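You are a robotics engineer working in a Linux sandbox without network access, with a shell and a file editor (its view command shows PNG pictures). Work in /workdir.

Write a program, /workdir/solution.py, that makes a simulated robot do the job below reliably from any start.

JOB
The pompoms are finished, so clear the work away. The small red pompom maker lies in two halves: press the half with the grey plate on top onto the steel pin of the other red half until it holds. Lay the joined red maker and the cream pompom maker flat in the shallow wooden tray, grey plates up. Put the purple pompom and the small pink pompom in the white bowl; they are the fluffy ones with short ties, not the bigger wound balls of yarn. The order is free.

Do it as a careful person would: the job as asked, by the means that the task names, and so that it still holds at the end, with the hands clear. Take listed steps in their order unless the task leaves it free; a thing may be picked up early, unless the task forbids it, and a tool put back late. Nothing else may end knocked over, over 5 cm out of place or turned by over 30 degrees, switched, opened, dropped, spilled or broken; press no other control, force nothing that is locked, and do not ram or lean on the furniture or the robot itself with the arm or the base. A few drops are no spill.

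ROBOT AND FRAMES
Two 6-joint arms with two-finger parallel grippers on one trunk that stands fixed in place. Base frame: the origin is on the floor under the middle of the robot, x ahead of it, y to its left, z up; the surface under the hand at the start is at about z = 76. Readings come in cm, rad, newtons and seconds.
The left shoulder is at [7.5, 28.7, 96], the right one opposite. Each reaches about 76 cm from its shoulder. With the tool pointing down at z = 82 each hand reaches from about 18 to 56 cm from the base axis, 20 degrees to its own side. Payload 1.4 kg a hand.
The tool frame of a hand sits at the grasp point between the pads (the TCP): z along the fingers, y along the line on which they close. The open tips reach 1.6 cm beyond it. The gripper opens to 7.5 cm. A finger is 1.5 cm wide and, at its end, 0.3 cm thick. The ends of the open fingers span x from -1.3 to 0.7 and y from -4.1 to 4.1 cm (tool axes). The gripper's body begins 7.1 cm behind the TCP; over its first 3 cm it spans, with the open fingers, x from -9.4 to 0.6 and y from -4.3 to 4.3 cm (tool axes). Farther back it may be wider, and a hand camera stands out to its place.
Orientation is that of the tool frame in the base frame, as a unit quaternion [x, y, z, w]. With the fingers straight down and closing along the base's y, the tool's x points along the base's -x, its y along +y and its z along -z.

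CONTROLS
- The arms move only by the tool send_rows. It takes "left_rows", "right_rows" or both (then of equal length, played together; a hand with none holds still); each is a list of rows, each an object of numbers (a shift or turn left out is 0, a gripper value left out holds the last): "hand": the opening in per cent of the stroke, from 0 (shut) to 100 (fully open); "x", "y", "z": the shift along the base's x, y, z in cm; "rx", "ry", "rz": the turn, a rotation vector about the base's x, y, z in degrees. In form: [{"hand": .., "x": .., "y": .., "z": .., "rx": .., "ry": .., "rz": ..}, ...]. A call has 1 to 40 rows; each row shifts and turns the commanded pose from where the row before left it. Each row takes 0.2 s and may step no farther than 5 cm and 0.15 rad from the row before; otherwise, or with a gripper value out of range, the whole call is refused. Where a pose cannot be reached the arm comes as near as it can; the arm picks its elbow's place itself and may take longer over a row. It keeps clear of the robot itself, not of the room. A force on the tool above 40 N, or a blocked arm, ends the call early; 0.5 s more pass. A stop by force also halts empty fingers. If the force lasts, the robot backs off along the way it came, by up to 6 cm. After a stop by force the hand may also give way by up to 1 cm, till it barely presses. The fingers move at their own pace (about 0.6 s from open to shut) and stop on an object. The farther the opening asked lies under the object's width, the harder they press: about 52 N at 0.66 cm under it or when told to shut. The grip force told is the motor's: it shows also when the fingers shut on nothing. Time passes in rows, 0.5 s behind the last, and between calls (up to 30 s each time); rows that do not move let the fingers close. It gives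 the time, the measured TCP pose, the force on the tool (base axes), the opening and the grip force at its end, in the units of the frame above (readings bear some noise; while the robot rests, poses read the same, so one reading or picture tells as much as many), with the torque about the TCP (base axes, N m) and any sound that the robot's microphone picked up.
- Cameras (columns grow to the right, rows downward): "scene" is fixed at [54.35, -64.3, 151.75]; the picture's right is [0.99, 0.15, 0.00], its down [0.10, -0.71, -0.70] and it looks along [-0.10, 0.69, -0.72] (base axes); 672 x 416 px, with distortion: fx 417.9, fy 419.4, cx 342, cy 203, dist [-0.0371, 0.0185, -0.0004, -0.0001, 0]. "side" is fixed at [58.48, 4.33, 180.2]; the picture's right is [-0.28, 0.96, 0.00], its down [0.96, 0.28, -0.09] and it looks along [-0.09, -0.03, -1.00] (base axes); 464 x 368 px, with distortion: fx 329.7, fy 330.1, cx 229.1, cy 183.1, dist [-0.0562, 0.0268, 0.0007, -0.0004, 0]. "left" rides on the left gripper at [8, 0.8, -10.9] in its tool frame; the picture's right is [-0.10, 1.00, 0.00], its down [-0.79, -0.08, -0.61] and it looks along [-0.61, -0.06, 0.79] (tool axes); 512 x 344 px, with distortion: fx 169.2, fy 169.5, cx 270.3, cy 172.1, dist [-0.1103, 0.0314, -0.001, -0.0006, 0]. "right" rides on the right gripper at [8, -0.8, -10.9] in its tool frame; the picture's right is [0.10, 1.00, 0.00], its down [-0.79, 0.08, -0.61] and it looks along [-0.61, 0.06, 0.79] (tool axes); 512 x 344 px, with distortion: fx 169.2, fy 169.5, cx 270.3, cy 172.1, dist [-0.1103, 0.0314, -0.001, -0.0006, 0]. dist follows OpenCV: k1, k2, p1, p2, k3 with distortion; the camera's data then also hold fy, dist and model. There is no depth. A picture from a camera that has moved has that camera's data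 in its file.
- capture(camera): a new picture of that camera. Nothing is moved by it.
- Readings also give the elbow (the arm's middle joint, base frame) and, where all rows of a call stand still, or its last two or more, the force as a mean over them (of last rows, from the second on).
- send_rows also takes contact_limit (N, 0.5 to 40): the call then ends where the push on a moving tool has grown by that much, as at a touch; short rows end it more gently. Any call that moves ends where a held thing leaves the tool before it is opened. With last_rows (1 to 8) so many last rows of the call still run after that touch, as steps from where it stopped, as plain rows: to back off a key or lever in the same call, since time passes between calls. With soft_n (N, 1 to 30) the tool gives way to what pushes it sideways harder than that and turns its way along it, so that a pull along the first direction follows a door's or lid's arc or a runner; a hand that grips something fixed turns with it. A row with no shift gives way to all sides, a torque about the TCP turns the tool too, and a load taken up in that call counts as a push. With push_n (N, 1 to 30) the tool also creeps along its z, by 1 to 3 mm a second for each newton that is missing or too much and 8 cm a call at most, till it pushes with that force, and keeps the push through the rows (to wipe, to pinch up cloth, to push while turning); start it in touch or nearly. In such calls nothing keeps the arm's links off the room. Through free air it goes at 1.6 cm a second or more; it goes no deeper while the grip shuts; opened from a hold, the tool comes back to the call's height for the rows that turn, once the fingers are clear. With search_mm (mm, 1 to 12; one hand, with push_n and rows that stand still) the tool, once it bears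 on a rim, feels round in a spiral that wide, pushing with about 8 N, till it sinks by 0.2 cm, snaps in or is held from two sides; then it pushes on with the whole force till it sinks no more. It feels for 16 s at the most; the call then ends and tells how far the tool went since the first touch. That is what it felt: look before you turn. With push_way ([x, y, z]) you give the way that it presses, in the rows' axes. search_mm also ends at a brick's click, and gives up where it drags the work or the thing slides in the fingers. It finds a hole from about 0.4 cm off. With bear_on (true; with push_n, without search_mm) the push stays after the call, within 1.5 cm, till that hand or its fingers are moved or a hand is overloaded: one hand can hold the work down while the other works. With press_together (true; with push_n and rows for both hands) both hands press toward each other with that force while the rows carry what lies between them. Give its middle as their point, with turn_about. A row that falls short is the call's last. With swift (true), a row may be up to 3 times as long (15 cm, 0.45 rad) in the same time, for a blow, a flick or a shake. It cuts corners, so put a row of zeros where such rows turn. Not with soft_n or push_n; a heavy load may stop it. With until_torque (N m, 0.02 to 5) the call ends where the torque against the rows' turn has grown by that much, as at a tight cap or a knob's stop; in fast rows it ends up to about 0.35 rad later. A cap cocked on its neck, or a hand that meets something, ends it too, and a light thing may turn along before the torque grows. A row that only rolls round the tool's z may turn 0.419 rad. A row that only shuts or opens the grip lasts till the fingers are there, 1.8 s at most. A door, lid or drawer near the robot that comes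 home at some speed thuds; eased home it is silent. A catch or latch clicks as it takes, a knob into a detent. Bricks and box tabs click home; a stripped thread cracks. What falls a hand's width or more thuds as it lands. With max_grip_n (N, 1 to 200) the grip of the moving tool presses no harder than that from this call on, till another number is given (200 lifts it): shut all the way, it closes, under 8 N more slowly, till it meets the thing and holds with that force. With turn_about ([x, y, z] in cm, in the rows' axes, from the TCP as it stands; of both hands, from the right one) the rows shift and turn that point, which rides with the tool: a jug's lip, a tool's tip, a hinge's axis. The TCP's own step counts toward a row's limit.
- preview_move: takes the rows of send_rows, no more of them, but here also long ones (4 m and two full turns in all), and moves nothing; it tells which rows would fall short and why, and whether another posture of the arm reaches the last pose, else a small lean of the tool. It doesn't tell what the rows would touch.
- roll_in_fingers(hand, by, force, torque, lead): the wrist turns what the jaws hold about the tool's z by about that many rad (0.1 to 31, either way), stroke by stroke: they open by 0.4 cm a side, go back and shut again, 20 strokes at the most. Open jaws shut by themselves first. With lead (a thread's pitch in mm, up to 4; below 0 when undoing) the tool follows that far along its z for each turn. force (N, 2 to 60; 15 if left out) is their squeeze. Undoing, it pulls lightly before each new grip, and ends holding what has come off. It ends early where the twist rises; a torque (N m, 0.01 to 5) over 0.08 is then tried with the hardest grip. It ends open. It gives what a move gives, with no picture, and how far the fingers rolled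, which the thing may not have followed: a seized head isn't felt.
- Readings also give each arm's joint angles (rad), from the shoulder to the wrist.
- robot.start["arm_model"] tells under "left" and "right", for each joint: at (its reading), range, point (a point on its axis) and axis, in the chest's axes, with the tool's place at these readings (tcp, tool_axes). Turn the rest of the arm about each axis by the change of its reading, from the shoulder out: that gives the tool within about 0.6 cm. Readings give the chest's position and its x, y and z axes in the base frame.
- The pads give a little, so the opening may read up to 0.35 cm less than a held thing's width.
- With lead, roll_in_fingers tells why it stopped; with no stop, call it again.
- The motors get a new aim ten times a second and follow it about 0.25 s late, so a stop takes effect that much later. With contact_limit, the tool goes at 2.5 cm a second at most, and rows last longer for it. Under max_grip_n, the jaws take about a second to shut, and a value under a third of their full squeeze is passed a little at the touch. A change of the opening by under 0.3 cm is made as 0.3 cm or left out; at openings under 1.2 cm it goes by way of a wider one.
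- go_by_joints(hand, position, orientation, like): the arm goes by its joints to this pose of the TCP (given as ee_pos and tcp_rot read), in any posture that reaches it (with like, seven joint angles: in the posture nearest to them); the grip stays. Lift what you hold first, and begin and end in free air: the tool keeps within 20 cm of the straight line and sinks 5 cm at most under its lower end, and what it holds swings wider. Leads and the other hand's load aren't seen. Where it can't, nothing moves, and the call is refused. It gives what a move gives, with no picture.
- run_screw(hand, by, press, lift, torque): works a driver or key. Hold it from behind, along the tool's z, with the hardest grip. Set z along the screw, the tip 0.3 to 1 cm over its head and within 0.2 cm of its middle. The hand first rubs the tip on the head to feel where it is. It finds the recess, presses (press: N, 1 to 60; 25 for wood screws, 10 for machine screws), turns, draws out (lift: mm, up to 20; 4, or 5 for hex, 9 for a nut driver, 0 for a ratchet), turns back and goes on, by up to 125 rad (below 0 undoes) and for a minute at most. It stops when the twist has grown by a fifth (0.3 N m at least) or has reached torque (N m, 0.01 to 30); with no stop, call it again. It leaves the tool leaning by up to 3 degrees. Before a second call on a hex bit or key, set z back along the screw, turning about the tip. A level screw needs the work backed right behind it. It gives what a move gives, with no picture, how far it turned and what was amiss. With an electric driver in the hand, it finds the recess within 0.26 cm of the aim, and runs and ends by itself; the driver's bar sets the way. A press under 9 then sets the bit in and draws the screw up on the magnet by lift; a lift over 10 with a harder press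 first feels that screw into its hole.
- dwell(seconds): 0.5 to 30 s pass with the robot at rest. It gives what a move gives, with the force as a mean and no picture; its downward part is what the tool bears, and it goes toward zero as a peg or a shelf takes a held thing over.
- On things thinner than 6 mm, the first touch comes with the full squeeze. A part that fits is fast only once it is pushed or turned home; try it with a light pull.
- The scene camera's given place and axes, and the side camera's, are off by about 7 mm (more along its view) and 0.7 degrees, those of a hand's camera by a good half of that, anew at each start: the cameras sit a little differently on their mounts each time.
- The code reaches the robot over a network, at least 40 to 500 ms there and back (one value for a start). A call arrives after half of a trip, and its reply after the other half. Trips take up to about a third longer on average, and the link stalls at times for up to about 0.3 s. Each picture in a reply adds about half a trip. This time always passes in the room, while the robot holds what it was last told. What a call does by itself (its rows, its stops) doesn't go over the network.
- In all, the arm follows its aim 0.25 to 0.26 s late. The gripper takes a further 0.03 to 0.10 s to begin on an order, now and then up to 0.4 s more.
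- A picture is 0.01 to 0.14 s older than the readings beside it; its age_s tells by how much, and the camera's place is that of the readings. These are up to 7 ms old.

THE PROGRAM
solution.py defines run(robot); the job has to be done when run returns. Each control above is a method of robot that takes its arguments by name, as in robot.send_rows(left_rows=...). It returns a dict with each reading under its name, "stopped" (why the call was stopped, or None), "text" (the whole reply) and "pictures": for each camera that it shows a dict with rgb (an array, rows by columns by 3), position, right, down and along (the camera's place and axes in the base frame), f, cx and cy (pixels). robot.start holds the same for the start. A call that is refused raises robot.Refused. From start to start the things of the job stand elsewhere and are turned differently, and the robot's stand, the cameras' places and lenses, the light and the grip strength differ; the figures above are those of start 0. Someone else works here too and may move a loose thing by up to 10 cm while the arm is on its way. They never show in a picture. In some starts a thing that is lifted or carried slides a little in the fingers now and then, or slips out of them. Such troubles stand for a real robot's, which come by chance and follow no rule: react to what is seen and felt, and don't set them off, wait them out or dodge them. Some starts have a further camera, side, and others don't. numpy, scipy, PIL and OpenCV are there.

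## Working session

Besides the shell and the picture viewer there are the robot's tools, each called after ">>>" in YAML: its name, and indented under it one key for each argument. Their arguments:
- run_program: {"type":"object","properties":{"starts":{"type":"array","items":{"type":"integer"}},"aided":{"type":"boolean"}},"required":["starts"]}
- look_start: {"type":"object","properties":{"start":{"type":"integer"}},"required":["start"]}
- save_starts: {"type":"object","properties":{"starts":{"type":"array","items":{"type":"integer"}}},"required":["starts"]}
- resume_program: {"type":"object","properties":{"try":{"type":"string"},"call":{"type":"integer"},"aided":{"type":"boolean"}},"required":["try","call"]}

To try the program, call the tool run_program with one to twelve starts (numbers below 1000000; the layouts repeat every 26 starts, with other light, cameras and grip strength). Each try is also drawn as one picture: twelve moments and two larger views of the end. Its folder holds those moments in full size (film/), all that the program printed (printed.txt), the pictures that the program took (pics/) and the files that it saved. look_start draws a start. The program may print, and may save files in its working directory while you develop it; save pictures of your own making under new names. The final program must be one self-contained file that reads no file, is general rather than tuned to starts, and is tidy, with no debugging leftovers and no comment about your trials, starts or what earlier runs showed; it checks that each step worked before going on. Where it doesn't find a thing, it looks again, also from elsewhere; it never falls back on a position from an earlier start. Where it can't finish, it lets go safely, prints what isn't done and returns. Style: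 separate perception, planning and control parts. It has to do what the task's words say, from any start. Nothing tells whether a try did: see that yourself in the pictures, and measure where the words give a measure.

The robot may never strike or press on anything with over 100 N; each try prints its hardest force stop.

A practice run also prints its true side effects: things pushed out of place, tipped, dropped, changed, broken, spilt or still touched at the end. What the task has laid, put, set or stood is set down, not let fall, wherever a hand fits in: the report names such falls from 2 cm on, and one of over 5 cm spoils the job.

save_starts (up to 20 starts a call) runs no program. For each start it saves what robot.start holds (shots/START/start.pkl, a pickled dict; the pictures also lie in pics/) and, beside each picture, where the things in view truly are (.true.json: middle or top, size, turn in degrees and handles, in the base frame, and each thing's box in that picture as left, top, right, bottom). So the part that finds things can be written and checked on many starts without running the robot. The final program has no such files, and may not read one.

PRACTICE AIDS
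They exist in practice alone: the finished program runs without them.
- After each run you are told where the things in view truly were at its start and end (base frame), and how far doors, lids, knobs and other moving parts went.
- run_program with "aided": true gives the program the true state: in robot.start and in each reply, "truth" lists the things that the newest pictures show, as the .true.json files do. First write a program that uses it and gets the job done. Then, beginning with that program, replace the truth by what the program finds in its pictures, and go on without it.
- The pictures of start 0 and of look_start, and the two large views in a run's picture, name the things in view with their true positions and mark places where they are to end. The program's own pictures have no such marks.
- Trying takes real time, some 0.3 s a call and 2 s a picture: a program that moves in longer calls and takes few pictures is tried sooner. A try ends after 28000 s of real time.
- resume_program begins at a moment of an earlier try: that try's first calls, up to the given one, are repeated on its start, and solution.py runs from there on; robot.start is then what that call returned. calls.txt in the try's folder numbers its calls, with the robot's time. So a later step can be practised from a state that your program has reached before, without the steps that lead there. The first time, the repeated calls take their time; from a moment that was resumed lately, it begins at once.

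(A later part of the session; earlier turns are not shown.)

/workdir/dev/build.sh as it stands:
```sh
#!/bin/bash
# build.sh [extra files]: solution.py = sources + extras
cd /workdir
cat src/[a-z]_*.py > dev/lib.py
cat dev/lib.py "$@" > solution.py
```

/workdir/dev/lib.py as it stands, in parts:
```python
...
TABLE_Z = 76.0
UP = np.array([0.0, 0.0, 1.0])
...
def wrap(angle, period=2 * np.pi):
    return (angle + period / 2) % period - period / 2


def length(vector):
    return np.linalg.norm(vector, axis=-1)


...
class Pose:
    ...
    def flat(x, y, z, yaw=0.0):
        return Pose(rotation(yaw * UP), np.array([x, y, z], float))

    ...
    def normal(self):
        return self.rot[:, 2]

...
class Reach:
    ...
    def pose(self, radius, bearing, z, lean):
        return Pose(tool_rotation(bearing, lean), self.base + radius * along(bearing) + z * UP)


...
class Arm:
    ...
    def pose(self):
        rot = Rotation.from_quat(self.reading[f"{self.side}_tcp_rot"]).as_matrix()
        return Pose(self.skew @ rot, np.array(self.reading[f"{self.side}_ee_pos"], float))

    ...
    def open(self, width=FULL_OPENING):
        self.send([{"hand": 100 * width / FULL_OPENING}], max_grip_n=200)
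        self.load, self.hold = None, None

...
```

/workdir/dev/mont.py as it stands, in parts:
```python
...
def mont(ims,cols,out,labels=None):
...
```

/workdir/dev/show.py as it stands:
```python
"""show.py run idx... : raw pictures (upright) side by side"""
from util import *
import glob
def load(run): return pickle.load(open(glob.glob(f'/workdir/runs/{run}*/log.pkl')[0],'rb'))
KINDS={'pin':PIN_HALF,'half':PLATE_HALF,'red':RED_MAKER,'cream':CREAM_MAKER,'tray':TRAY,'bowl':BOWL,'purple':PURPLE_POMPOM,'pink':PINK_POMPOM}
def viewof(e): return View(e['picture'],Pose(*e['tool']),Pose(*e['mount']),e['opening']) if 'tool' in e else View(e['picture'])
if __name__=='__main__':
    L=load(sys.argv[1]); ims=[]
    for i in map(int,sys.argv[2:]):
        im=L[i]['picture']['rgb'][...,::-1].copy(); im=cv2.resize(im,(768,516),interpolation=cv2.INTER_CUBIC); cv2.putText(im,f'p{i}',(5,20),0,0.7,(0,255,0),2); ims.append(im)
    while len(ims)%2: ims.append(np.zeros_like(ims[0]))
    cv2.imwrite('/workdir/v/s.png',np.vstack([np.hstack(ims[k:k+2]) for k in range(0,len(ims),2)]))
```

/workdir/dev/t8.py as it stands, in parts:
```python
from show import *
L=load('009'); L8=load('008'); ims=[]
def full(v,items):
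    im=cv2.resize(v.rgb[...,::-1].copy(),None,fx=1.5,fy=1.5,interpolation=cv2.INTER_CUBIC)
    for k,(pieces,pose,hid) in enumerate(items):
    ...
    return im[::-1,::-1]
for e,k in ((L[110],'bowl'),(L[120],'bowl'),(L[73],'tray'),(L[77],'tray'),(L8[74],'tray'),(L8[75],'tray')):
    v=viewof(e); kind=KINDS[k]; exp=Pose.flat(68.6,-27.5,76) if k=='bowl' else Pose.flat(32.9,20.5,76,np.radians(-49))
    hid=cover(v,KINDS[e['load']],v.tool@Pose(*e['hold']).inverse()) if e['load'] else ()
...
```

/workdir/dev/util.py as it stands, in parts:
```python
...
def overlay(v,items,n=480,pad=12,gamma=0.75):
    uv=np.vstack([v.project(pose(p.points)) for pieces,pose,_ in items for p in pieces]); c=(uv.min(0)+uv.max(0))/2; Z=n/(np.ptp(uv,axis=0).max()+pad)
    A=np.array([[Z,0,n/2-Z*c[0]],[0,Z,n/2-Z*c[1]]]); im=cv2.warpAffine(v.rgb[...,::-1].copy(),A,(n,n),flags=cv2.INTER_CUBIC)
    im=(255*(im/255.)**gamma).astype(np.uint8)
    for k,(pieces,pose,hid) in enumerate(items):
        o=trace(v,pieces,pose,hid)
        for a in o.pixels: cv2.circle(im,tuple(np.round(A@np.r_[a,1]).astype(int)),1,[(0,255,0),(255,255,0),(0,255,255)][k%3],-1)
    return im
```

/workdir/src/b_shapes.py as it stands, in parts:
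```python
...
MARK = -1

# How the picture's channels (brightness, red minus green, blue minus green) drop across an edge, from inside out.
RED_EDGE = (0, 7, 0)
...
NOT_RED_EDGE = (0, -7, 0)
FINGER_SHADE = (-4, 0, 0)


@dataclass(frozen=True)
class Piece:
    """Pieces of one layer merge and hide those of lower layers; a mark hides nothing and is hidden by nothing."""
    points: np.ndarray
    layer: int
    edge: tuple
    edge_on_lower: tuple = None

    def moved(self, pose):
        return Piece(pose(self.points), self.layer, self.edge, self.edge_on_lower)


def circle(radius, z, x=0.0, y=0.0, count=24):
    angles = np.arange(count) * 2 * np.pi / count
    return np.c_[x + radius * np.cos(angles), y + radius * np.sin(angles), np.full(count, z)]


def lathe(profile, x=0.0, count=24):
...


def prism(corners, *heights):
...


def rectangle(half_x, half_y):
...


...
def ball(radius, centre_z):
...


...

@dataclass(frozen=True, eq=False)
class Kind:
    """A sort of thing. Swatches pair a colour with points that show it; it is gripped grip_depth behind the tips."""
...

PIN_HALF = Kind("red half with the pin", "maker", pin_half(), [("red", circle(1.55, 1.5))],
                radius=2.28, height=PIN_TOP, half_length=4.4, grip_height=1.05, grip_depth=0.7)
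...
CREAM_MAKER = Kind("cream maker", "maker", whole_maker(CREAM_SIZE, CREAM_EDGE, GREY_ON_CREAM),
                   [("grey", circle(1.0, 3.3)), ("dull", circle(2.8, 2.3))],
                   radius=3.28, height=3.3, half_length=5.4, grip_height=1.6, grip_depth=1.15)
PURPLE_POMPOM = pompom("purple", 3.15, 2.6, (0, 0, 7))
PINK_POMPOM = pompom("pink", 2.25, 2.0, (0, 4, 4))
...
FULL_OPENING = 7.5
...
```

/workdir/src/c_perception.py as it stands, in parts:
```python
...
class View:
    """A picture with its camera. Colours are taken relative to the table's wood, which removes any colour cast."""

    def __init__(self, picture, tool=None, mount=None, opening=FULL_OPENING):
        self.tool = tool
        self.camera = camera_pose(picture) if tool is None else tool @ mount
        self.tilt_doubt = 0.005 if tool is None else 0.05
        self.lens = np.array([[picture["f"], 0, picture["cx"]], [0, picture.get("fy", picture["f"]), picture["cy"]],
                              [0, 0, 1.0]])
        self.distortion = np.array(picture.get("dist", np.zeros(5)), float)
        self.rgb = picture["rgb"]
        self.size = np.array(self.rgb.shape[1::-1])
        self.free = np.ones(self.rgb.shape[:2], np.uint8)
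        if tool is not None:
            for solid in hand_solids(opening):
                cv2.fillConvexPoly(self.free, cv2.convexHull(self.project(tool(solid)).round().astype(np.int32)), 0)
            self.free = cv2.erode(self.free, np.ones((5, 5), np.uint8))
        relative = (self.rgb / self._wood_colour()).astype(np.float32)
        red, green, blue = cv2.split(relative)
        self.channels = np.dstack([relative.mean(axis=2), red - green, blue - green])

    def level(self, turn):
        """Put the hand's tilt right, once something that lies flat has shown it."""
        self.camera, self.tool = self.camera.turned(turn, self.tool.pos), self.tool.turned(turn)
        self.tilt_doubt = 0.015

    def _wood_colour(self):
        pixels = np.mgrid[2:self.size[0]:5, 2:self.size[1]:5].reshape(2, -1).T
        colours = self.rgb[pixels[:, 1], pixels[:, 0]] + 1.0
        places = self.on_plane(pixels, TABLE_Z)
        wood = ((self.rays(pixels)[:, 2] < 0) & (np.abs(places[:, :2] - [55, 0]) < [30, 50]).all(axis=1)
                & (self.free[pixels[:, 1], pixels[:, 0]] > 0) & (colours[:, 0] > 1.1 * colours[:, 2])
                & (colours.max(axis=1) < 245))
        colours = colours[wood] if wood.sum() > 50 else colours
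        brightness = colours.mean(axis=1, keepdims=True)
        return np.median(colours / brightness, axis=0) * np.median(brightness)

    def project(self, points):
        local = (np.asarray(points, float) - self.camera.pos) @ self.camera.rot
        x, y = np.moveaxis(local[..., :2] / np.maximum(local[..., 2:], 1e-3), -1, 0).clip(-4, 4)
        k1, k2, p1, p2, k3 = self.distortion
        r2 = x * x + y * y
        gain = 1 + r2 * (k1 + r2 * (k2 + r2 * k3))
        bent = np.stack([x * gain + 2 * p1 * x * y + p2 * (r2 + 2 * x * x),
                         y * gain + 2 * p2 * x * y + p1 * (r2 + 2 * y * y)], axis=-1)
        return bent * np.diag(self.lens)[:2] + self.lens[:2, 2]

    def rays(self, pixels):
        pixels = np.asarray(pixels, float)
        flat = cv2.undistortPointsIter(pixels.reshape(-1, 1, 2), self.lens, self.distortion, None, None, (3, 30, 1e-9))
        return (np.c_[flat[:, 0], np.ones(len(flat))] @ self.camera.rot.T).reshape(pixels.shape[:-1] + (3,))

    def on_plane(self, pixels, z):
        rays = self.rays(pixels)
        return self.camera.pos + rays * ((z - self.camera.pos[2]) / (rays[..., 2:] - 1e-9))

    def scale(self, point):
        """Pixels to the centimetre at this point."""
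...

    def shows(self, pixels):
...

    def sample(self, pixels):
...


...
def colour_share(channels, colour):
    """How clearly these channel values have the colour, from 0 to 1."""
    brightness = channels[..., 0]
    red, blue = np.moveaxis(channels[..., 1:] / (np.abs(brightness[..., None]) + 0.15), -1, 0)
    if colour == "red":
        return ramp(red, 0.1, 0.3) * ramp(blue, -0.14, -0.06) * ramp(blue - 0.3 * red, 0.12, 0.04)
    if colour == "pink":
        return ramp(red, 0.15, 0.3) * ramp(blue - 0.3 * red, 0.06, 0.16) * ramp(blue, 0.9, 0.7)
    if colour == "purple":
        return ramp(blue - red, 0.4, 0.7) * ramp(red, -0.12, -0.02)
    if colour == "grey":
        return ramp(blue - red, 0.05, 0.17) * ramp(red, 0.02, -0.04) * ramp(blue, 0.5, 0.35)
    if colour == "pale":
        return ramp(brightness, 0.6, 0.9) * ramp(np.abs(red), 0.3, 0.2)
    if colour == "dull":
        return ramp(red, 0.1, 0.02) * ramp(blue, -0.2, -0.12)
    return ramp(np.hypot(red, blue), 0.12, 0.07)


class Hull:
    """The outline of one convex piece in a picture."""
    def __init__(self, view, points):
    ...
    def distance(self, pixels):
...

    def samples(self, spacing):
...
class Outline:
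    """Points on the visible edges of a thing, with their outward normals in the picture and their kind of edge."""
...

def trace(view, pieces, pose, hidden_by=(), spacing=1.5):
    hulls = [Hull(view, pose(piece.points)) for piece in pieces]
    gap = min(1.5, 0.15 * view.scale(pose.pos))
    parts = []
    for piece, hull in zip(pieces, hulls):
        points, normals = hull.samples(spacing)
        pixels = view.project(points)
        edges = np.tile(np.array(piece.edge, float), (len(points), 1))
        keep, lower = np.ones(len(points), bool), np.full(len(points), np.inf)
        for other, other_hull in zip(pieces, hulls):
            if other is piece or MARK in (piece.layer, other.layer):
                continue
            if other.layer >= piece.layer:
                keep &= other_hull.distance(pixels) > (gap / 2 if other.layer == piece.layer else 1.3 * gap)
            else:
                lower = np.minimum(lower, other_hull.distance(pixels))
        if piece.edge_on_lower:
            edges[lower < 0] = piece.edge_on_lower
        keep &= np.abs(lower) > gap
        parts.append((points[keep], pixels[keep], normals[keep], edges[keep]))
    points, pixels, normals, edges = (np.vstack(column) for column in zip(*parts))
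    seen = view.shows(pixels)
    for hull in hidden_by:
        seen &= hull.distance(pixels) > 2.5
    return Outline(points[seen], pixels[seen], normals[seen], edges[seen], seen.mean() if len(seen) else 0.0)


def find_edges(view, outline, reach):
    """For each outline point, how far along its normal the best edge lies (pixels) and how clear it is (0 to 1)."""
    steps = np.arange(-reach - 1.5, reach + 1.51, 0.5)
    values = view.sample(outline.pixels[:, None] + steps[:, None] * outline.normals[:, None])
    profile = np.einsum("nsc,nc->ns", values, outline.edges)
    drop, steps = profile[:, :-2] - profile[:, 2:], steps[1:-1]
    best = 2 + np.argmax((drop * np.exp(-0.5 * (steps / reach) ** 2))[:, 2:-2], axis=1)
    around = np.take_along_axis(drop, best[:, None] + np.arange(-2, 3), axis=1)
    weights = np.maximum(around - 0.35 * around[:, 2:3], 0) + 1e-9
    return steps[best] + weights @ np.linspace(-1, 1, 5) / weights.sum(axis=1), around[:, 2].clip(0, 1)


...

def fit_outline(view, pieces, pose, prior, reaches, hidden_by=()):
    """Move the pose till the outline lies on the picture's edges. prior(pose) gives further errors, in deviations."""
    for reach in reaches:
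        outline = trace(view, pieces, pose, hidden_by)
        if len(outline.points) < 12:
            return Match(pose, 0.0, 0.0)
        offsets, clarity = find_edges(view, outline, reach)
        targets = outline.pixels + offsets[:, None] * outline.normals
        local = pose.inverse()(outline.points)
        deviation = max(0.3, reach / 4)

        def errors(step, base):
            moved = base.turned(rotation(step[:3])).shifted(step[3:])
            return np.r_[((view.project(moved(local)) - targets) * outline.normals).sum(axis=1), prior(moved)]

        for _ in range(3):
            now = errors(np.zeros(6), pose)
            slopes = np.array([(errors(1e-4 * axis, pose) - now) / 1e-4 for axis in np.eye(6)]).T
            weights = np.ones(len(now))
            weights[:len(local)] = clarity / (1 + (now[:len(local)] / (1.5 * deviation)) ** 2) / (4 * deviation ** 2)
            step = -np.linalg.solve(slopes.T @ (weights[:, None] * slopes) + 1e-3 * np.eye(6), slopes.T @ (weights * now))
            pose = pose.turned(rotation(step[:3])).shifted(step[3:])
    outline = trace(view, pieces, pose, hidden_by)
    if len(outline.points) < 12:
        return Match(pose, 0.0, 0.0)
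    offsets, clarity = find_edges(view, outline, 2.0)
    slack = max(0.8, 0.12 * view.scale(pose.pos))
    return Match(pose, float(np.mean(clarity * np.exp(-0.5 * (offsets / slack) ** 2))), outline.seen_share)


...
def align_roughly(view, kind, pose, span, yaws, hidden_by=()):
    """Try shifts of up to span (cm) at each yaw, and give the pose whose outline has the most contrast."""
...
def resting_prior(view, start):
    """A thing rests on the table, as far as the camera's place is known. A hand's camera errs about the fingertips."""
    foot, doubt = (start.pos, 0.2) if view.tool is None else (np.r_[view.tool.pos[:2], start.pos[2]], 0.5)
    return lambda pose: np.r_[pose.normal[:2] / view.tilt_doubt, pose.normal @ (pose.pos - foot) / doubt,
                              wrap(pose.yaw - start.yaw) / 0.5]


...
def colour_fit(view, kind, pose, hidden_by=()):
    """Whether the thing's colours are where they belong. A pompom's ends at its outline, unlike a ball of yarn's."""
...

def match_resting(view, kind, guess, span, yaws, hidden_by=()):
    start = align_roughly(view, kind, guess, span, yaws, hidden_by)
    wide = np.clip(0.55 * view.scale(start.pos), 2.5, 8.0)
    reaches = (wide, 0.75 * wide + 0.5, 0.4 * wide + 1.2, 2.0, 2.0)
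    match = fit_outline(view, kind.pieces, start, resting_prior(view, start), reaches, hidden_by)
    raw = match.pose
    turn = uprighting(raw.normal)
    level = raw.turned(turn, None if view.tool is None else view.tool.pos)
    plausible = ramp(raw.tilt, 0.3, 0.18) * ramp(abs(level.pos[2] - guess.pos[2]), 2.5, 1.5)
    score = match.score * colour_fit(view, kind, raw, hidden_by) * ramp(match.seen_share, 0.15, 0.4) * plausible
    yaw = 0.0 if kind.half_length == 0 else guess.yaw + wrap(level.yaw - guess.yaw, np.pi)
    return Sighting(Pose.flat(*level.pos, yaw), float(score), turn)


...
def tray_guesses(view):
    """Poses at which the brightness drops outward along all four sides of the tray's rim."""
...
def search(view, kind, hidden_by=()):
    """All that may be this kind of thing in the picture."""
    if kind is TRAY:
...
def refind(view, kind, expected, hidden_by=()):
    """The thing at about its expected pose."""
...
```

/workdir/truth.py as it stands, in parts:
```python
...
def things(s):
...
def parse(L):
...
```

View /workdir/v/a.png

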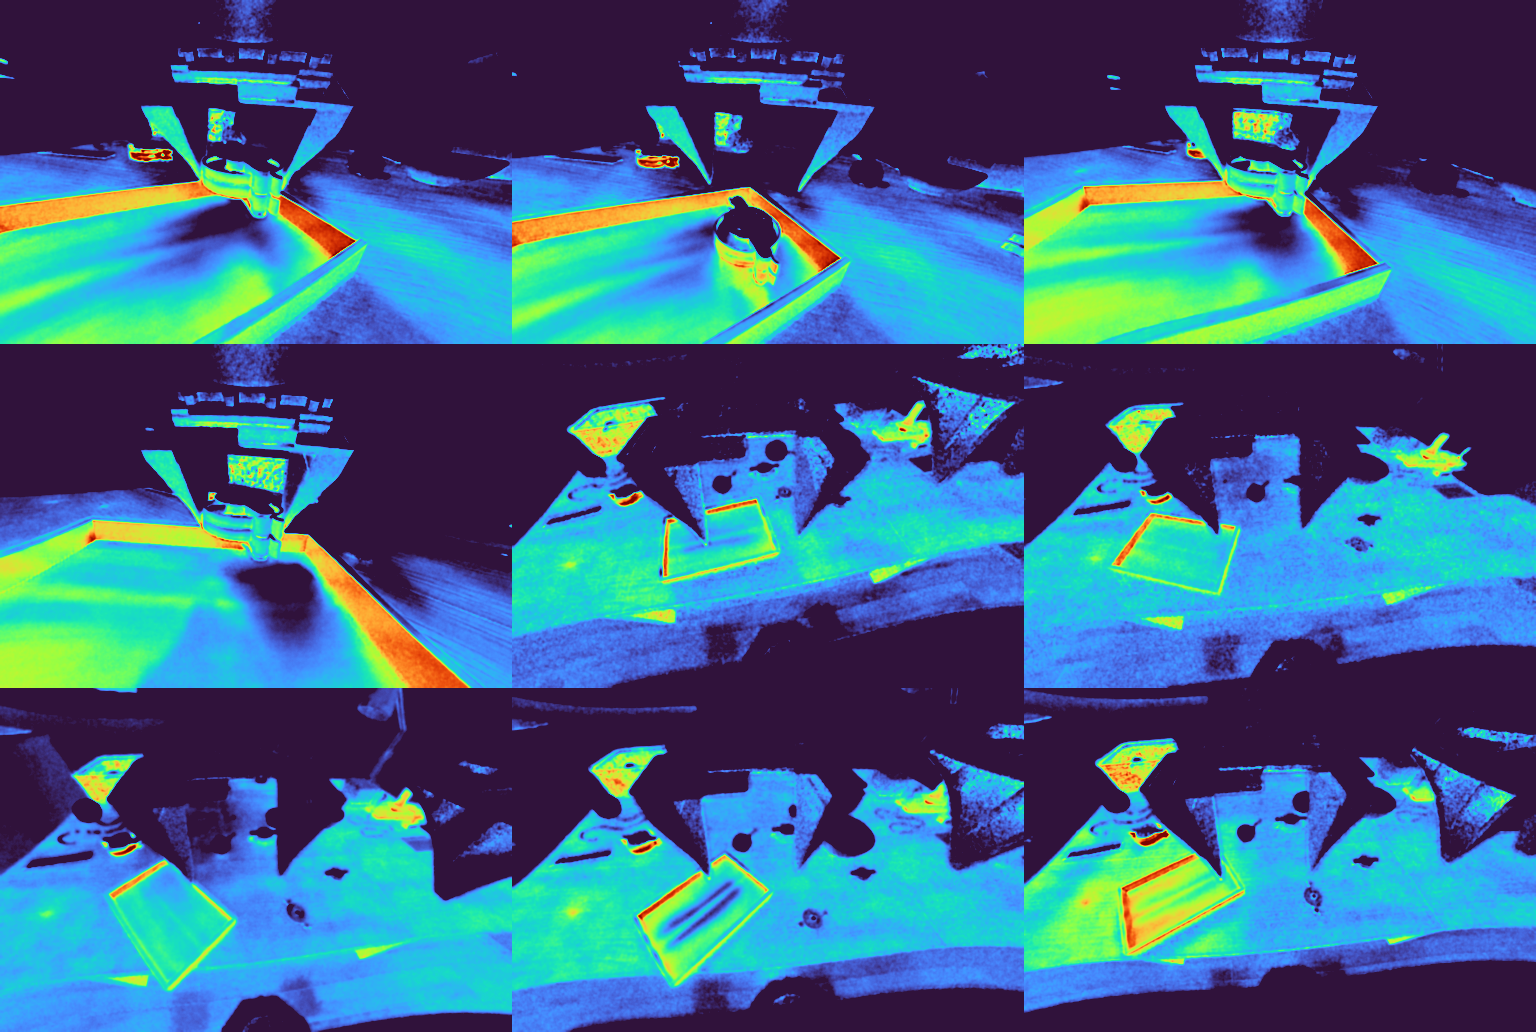

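```bash
cd /workdir && cat > dev/ed.py <<'E'
def sub(path, old, new, count=1):
    path='/workdir/'+path; s=open(path).read(); assert old in s, (path, old[:70]); open(path,'w').write(s.replace(old,new,count))
def between(path, start, end, new):
    """replace from start marker up to (not including) end marker; end None = end of file"""
    path='/workdir/'+path; s=open(path).read(); a=s.index(start); b=len(s) if end is None else s.index(end,a+1); open(path,'w').write(s[:a]+new+s[b:])
E
cd dev && python3 - <<'E'
from ed import *
B='src/b_shapes.py'; C='src/c_perception.py'
between(B,"# How the picture's channels","@dataclass(frozen=True)\nclass Piece",'''# How a picture's channels (brightness, red minus green, blue minus green, yellowness) drop outward across an edge.
RED_EDGE = (0, 7, 0, 0)
NOT_RED_EDGE = (0, -7, 0, 0)
GREY_EDGE = (0, -6, 6, 0)
GREY_ON_RED = (0, -8, 4, 0)
CREAM_EDGE = (0, -20, 3, 0)
GREY_ON_CREAM = (0, 0, 14, 0)
PURPLE_EDGE = (0, 0, 7, 0)
PINK_EDGE = (0, 4, 4, 0)
WHITE_EDGE = (1, -5, 5, 0)
WHITE_RIM_EDGE = (4, -3, 3, 0)
YELLOW_EDGE = (0, 0, 0, 20)
DARK_EDGE = (-7, 0, 0, 0)
BRIGHT_EDGE = (6.5, 0, 0, 0)
FINGER_EDGE = (-4, 0, 0, 0)


''')
sub(B,'''def circle(radius''','''@dataclass(frozen=True)
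class Strips:
    """Long flat faces, as points on their edges: each with the point across the face, its run, facing and edge."""
    points: np.ndarray
    across: np.ndarray
    runs: np.ndarray
    facings: np.ndarray
    edges: np.ndarray


def circle(radius''')
between(B,"@dataclass(frozen=True, eq=False)\nclass Kind","PIN_HALF = Kind",'''def tray_strips():
    """The rim and the inner and outer walls of the tray."""
    outer, inner = (prism(rectangle(*half_size), 0.0) for half_size in (TRAY_OUTER, TRAY_INNER))
    rows = []
    for a, b in zip(range(4), (1, 2, 3, 0)):
        run = (outer[b] - outer[a]) / length(outer[b] - outer[a])
        outward = np.cross(run, UP)
        for share in np.linspace(0.06, 0.94, int(length(outer[b] - outer[a]))):
            outside, inside = (corners[a] + share * (corners[b] - corners[a]) for corners in (outer, inner))
            outside_top, inside_top = outside + TRAY_HEIGHT * UP, inside + TRAY_HEIGHT * UP
            for one, other, facing, edge in [(outside_top, inside_top, UP, BRIGHT_EDGE),
                                             (outside_top, outside, outward, YELLOW_EDGE),
                                             (inside_top, inside + TRAY_FLOOR * UP, -outward, YELLOW_EDGE)]:
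                rows += [(one, other, run, facing, edge), (other, one, run, facing, edge)]
    return Strips(*(np.array(column, float) for column in zip(*rows)))


@dataclass(frozen=True, eq=False)
class Kind:
    """A sort of thing. Swatches pair a colour with points that show it; it is gripped grip_depth behind the tips."""
    name: str
    form: str
    shape: object
    swatches: list
    radius: float
    height: float
    half_length: float = 0.0
    grip_height: float = 0.0
    grip_depth: float = 0.0

    @property
    def middle(self):
        return self.grip_height * UP


def pompom(colour, radius, centre_z, edge):
    return Kind(f"{colour} pompom", "pompom", [Piece(ball(radius, centre_z), 0, edge)],
                [(colour, circle(radius / 2, centre_z))], radius, centre_z + radius, grip_height=centre_z, grip_depth=1.6)


TRAY_OUTER, TRAY_INNER, TRAY_FLOOR, TRAY_HEIGHT = np.array([13.0, 8.5]), np.array([12.2, 7.7]), 0.3, 3.0
BOWL_OUTSIDE = np.array([(3.0, 0.0), (4.6, 1.0), (6.1, 2.7), (7.1, 4.8), (7.5, 6.8)])
BOWL_INSIDE = np.array([(2.7, 0.8), (4.4, 1.5), (5.7, 2.9), (6.7, 4.9), (7.1, 6.8)])
BOWL_RIM = circle(*BOWL_OUTSIDE[-1], count=48)

''')
between(B,"PURPLE_POMPOM = ","HOMES =",'''PURPLE_POMPOM = pompom("purple", 3.15, 2.6, PURPLE_EDGE)
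PINK_POMPOM = pompom("pink", 2.25, 2.0, PINK_EDGE)
BOWL = Kind("white bowl", "bowl",
            [Piece(lathe(BOWL_OUTSIDE, count=48), 0, WHITE_EDGE), Piece(BOWL_RIM, MARK, WHITE_RIM_EDGE)],
            [("grey", circle(6.0, 6.8))], radius=7.5, height=6.8)
TRAY = Kind("wooden tray", "tray", tray_strips(), [("pale", circle(5.0, 1.5))],
            radius=TRAY_OUTER[1], height=TRAY_HEIGHT, half_length=TRAY_OUTER[0])
''')
import re
for f in ('b_shapes','c_perception','d_planning','e_control','f_job'):
    p=f'/workdir/src/{f}.py'; s=open(p).read()
    if f=='b_shapes': s=s.replace('FINGER_EDGE = (-4','FINGER_SHADE = (-4')
    s=s.replace('.pieces','.shape'); open(p,'w').write(s)
sub(B,"FINGER_SHADE = (-4, 0, 0, 0)","SHADED_EDGE = (-4, 0, 0, 0)"); sub(C,"FINGER_SHADE","SHADED_EDGE")
# perception
sub(C,"def __init__(self, picture, tool=None, mount=None, opening=FULL_OPENING):","def __init__(self, picture, tool=None, mount=None, opening=FULL_OPENING, wood=None):")
between(C,"        relative = (self.rgb","    def level",'''        self.wood = self._wood_colour(wood)
        red, green, blue = cv2.split((self.rgb / self.wood).astype(np.float32))
        brightness = (red + green + blue) / 3
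        self.channels = np.dstack([brightness, red - green, blue - green, (green - blue) / (brightness + 0.15)])

''')
between(C,"    def _wood_colour","    def project",'''    def _wood_colour(self, known):
        """The table's colour in this picture; what the camera has shown of it before keeps other things out."""
        pixels = np.mgrid[2:self.size[0]:5, 2:self.size[1]:5].reshape(2, -1).T
        colours = self.rgb[pixels[:, 1], pixels[:, 0]] + 1.0
        brightness = colours.mean(axis=1)
        hues = colours / brightness[:, None]
        wood = ((self.rays(pixels)[:, 2] < 0) & (self.free[pixels[:, 1], pixels[:, 0]] > 0)
                & (np.abs(self.on_plane(pixels, TABLE_Z)[:, :2] - [55, 0]) < [30, 50]).all(axis=1)
                & (colours[:, 0] > 1.1 * colours[:, 2]) & (colours.max(axis=1) < 245))
        if known is not None:
            wood &= length(hues - known / known.mean()) < 0.07
        if wood.sum() < 50:
            return colours.mean(axis=0) if known is None else known
        return np.median(hues[wood], axis=0) * np.median(brightness[wood])

''')
sub(C,"pixels.shape[:-1] + (3,))\n\n\ndef ramp","pixels.shape[:-1] + (-1,))\n\n\ndef ramp")
sub(C,"channels[..., 1:] /","channels[..., 1:3] /")
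between(C,"def trace(view","def find_edges",'''def trace_pieces(view, pieces, pose, spacing):
    hulls = [Hull(view, pose(piece.points)) for piece in pieces]
    gap = min(1.5, 0.15 * view.scale(pose.pos))
    parts = []
    for piece, hull in zip(pieces, hulls):
        points, normals = hull.samples(spacing)
        pixels = view.project(points)
        edges = np.tile(np.array(piece.edge, float), (len(points), 1))
        keep, lower = np.ones(len(points), bool), np.full(len(points), np.inf)
        for other, other_hull in zip(pieces, hulls):
            if other is piece or MARK in (piece.layer, other.layer):
                continue
            if other.layer >= piece.layer:
                keep &= other_hull.distance(pixels) > (gap / 2 if other.layer == piece.layer else 1.3 * gap)
            else:
                lower = np.minimum(lower, other_hull.distance(pixels))
        if piece.edge_on_lower:
            edges[lower < 0] = piece.edge_on_lower
        keep &= np.abs(lower) > gap
        parts.append((points[keep], pixels[keep], normals[keep], edges[keep]))
    return [np.vstack(column) for column in zip(*parts)]


def trace_strips(view, strips, pose):
    points = pose(strips.points)
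    pixels = view.project(points)
    runs = view.project(pose(strips.points + 0.05 * strips.runs)) - pixels
    normals = runs[:, ::-1] * [1, -1] / (length(runs)[:, None] + 1e-9)
    widths = ((pixels - view.project(pose(strips.across))) * normals).sum(axis=1)
    facing = ((view.camera.pos - points) * (strips.facings @ pose.rot.T)).sum(axis=1) > 0
    keep = facing & (np.abs(widths) > np.where(strips.facings[:, 2] > 0, 1.5, 4.0))
    return points[keep], pixels[keep], (normals * np.sign(widths)[:, None])[keep], strips.edges[keep]


def trace(view, shape, pose, hidden_by=(), spacing=1.5):
    points, pixels, normals, edges = (trace_strips(view, shape, pose) if isinstance(shape, Strips)
                                      else trace_pieces(view, shape, pose, spacing))
    seen = view.shows(pixels) & ((points - view.camera.pos) @ view.camera.normal > 1)
    for hull in hidden_by:
        seen &= hull.distance(pixels) > 2.5
    return Outline(points[seen], pixels[seen], normals[seen], edges[seen], seen.mean() if len(seen) else 0.0)


''')
between(C,"def find_edges","@dataclass\nclass Match",'''def find_edges(view, outline, reach, blur):
    """For each outline point, how far along its normal the best edge lies (pixels) and how clear it is (0 to 1)."""
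    span = max(1, round(2 * blur))
    steps = np.arange(-reach - 1 - span / 2, reach + 1.01 + span / 2, 0.5)
    values = view.sample(outline.pixels[:, None] + steps[:, None] * outline.normals[:, None])
    profile = np.einsum("nsc,nc->ns", values, outline.edges)
    drop, steps = profile[:, :-2 * span] - profile[:, 2 * span:], steps[span:-span]
    best = 2 + np.argmax((drop * np.exp(-0.5 * (steps / reach) ** 2))[:, 2:-2], axis=1)
    around = np.take_along_axis(drop, best[:, None] + np.arange(-2, 3), axis=1)
    weights = np.maximum(around - 0.35 * around[:, 2:3], 0) + 1e-9
    return steps[best] + weights @ np.linspace(-1, 1, 5) / weights.sum(axis=1), around[:, 2].clip(0, 1)


''')
sub(C,"def fit_outline(view, pieces, pose, prior, reaches, hidden_by=()):","def fit_outline(view, shape, pose, prior, reaches, hidden_by=(), roughness=0.12):")
sub(C,'''    for reach in reaches:
        outline = trace(view, pieces, pose, hidden_by)''','''    slack = max(0.8, roughness * min(view.scale(pose.pos), 15.0))
    for reach in reaches:
        outline = trace(view, shape, pose, hidden_by)''')
sub(C,"find_edges(view, outline, reach)\n        targets","find_edges(view, outline, reach, slack / 3)\n        targets")
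sub(C,"    outline = trace(view, pieces, pose, hidden_by)\n","    outline = trace(view, shape, pose, hidden_by)\n")
sub(C,'''find_edges(view, outline, 2.0)
    slack = max(0.8, 0.12 * view.scale(pose.pos))
''','''find_edges(view, outline, max(2.0, slack), slack / 3)
''')
between(C,"def match_resting","    raw = match.pose",'''def match_resting(view, kind, guess, span, yaws, hidden_by=()):
    if kind is TRAY and view.tool is not None:
        start, reaches = guess, (30, 24, 18, 12, 8, 5, 3, 2)
    else:
        start = align_roughly(view, kind, guess, span, yaws, hidden_by)
        wide = np.clip(0.55 * view.scale(start.pos), 2.5, 8.0)
        reaches = (wide, 0.75 * wide + 0.5, 0.4 * wide + 1.2, 2.0, 2.0)
    roughness = 0.3 if kind.form == "pompom" else 0.12
    match = fit_outline(view, kind.shape, start, resting_prior(view, start), reaches, hidden_by, roughness)
''')
sub(C,'''    return lambda pose: np.r_[pose.normal[:2] / view.tilt_doubt, pose.normal @ (pose.pos - foot) / doubt,
                              wrap(pose.yaw - start.yaw) / 0.5]''','''    return lambda pose: np.r_[pose.normal[:2] / view.tilt_doubt, pose.normal @ (pose.pos - foot) / doubt,
                              wrap(pose.yaw - start.yaw) / 0.5, (pose.pos - start.pos) / 3.0]''')
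sub('dev/util.py',"uv=np.vstack([v.project(pose(p.points)) for pieces,pose,_ in items for p in pieces])","uv=np.vstack([trace(v,pieces,pose).pixels for pieces,pose,_ in items])")
sub('dev/show.py',"e['opening'])","e['opening'],e.get('wood'))")
sub('dev/t8.py',"v=viewof(e);","e['wood']=np.array([124,101,75.]); v=viewof(e);")
E
sed -i 's/\.pieces/.shape/g' t*.py; ./build.sh dev/trace.py; python3 t8.py; cat t3.py
```

```text
bowl 0.8 outline 0.8 seen 0.77 col 1.0 [ 68.84 -27.76  76.62] [0.05 1.29 0.  ]
bowl 0.73 outline 0.73 seen 0.91 col 1.0 [ 68.85 -27.7   76.62] [0.21 1.51 0.  ]
tray 0.8 outline 0.8 seen 0.49 col 1.0 [33.23 20.34 76.46] [-3.49  1.51  0.  ]
tray 0.81 outline 0.81 seen 0.65 col 1.0 [32.97 20.32 76.46] [-3.25  1.    0.  ]
tray 0.72 outline 0.73 seen 0.55 col 1.0 [32.72 20.57 76.67] [-2.98  0.66  0.  ]
tray 0.82 outline 0.83 seen 0.46 col 1.0 [32.62 20.83 76.94] [-2.39  0.32  0.  ]
import sys,pickle,time,collections; sys.path.insert(0,'/workdir/dev'); sys.path.insert(0,'/workdir')
from lib import *; import truth; from base import parse
cv2.setNumThreads(1)
K=dict(pin=PIN_HALF,half=PLATE_HALF,cream=CREAM_MAKER,purple=PURPLE_POMPOM,pink=PINK_POMPOM,bowl=BOWL,tray=TRAY)
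def one(s):
    st=pickle.load(open(f'/workdir/shots/{s}/start.pkl','rb')); o=parse(truth.things(s)); out=[]
    if 'cream' not in o: o['cream']=dict(centre=list(np.array(o['half']['centre'])+[16,18,0]),yaw=90)
    for cam in ('scene','side'):
        if cam not in st['pictures']: continue
        v=View(st['pictures'][cam])
        for k in keys:
            t0=time.time(); F=sorted(search(v,K[k]),key=lambda s:-s.score); c=np.array(o[k].get('centre',o[k].get('top')))[:2]
            good=[f for f in F if length(f.pose.pos[:2]-c)<5]; bad=[f for f in F if length(f.pose.pos[:2]-c)>=5]
            g=good[0] if good else None
            out.append((s,cam,k,g.score if g else 0,length(g.pose.pos[:2]-c) if g else np.nan,np.degrees(wrap(g.pose.yaw-np.radians(o[k]['yaw']),np.pi)) if g and K[k].form in('maker','tray') else 0,bad[0].score if bad else 0,bad[0].pose.pos[:2].round() if bad else None,time.time()-t0))
    return out
keys=sys.argv[2].split(',') if len(sys.argv)>2 else list(K)
if __name__=='__main__':
    from multiprocessing import Pool
    R=sum(Pool(2).map(one,eval(sys.argv[1])),[])
    for k in keys:
        r=[x for x in R if x[2]==k]; P=lambda i:np.nanpercentile(np.abs([x[i] for x in r]),[0,10,50,90,100]).round(2)
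        print(k,'score',P(3),'err',P(4),'yaw',P(5),'false',P(6),'t',P(8)[2])
        for x in r:
            if x[3]<x[6]+0.12 or x[3]<0.3 or abs(x[5])>15: print('    ',x[0],x[1],round(x[3],2),round(x[4],1),round(x[5]),round(x[6],2),x[7])
```

View /workdir/v/a.png

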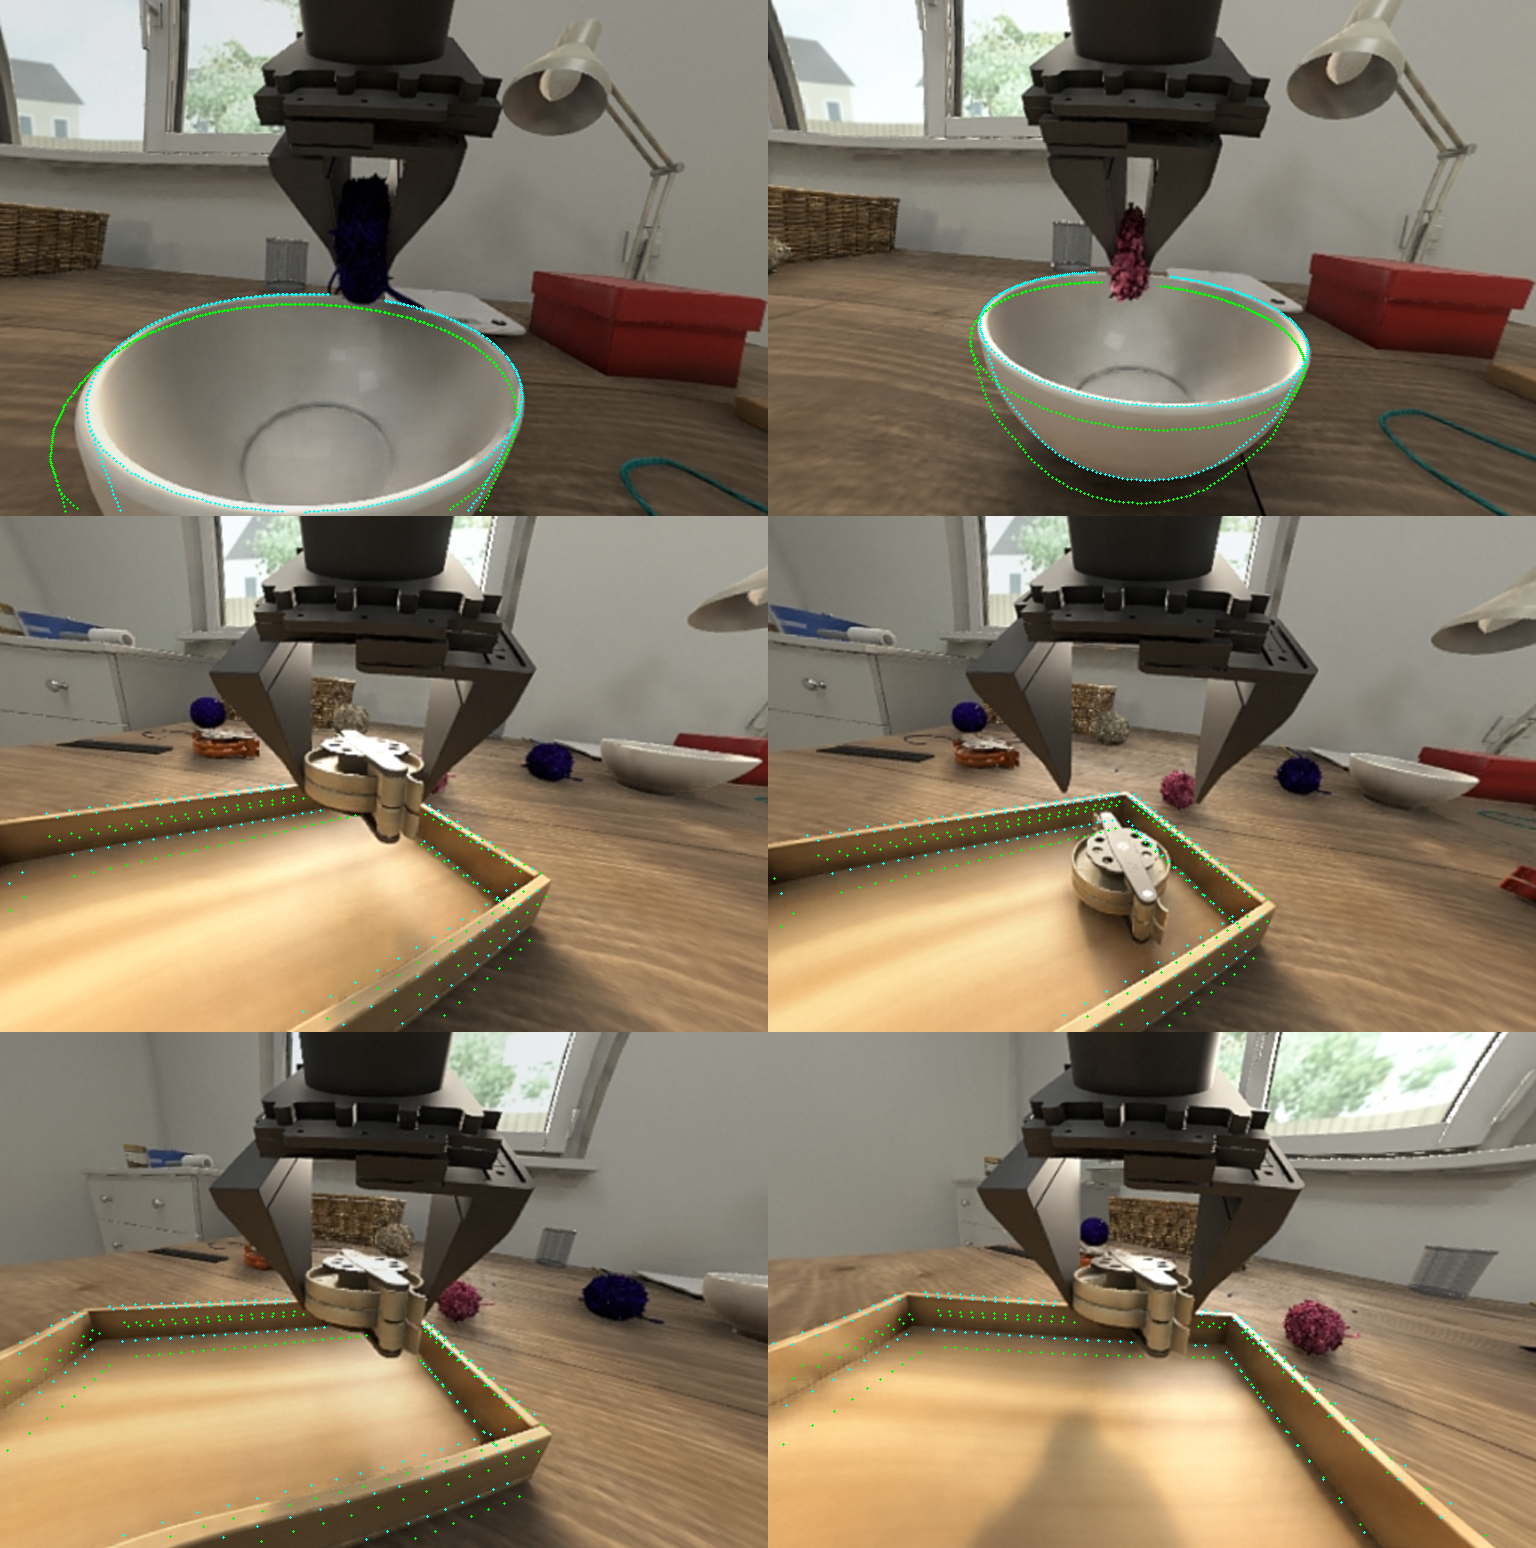

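```bash
cd /workdir/dev && time python3 t3.py "range(40)" | cut -c1-200
```

```text
pin score [0.6  0.64 0.72 0.78 0.84] err [0.02 0.31 0.89 1.93 4.55] yaw [0.18 0.3  1.49 3.04 5.09] false [0.   0.   0.07 0.27 0.37] t 0.18
half score [0.   0.51 0.75 0.81 0.87] err [0.07 0.38 0.88 1.94 4.49] yaw [0.   0.01 0.37 1.1  2.09] false [0.   0.   0.   0.22 0.57] t 0.26
     2 scene 0 nan 0 0.0 [ 31. -11.]
     5 side 0 nan 0 0.0 [54. 44.]
     14 scene 0 nan 0 0.57 [ 45. -13.]
     22 side 0 nan 0 0.0 [ 45. -14.]
     24 side 0 nan 0 0.25 [54. 47.]
     28 side 0 nan 0 0.0 [ 32. -13.]
cream score [0.49 0.59 0.69 0.76 0.8 ] err [0.11 0.33 0.85 1.81 4.16] yaw [0.   0.07 0.51 1.29 3.43] false [0.2  0.3  0.4  0.48 0.55] t 0.66
     1 side 0.52 0.8 0 0.47 [63. 41.]
     35 side 0.49 0.4 0 0.44 [61. 42.]
     36 side 0.59 0.8 3 0.48 [81. 34.]
purple score [0.58 0.73 0.79 0.88 0.91] err [0.06 0.25 0.83 1.93 4.57] yaw [0. 0. 0. 0. 0.] false [0.   0.   0.   0.2  0.76] t 0.05
     10 side 0.86 1.8 0 0.76 [73. 64.]
pink score [0.76 0.85 0.89 0.93 0.97] err [0.12 0.31 0.84 1.94 3.89] yaw [0. 0. 0. 0. 0.] false [0. 0. 0. 0. 0.] t 0.04
bowl score [0.67 0.9  0.94 0.98 0.99] err [0.1  0.3  0.86 1.91 4.66] yaw [0. 0. 0. 0. 0.] false [0.11 0.16 0.23 0.27 0.29] t 0.11
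tray score [0.   0.64 0.76 0.85 0.91] err [0.19 0.38 0.96 2.   3.89] yaw [0.   0.04 0.29 0.66 1.11] false [0.   0.16 0.32 0.45 0.52] t 1.0
     1 scene 0.4 1.2 0 0.29 [ 40. -25.]
     1 side 0 nan 0 0.3 [62. -7.]
     17 side 0.55 2.0 0 0.47 [30. 36.]
real	1m35.367s
user	3m6.423s
sys	0m2.151s
```

```bash
cd /workdir/dev && cat > t11.py <<'E'
from show import *
import truth; from base import parse
def V(s,c): return View(pickle.load(open(f'/workdir/shots/{s}/start.pkl','rb'))['pictures'][c])
ims=[]
for s,c in ((1,'scene'),(1,'side'),(17,'side')):
    o=parse(truth.things(s))['tray']; v=V(s,c); p=Pose.flat(*o.get('centre',o.get('top'))[:2],76,np.radians(o['yaw'])); g=tray_guesses(v); f=refind(v,TRAY,p)
    print(s,c,p.pos,[(x.pos[:2].round(),round(np.degrees(x.yaw))) for x in g],f.score,colour_fit(v,TRAY,f.pose)); ims.append(overlay(v,[(TRAY.shape,f.pose,())],n=400,pad=30,gamma=1))
for s,c,k,xy in ((10,'side',PURPLE_POMPOM,(73,64)),(1,'side',CREAM_MAKER,(63,41)),(36,'side',CREAM_MAKER,(81,34))):
    v=V(s,c); f=max([x for x in search(v,k) if length(x.pose.pos[:2]-xy)<4],key=lambda x:x.score); ims.append(overlay(v,[(k.shape,f.pose,())],n=400,pad=30,gamma=1))
mont(ims,3,'/workdir/v/a.png')
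print(parse(truth.things(14))['half']['centre'])
E
python3 t11.py
```

```text
1 scene [38.1 19.8 76. ] [(array([37., 19.]), 102), (array([ 39., -24.]), 0), (array([27., 25.]), 6)] 0.7066241502761841 1.0
1 side [38.1 19.8 76. ] [(array([29., 20.]), 9), (array([29., 24.]), 6), (array([62., -7.]), 90)] 0.60997474193573 1.0
17 side [33.1 31.8 76. ] [(array([32., 29.]), 78), (array([30., 37.]), 168), (array([30.,  4.]), 0)] 0.6497307419776917 1.0
[41.0, -17.0, 76.8]
```

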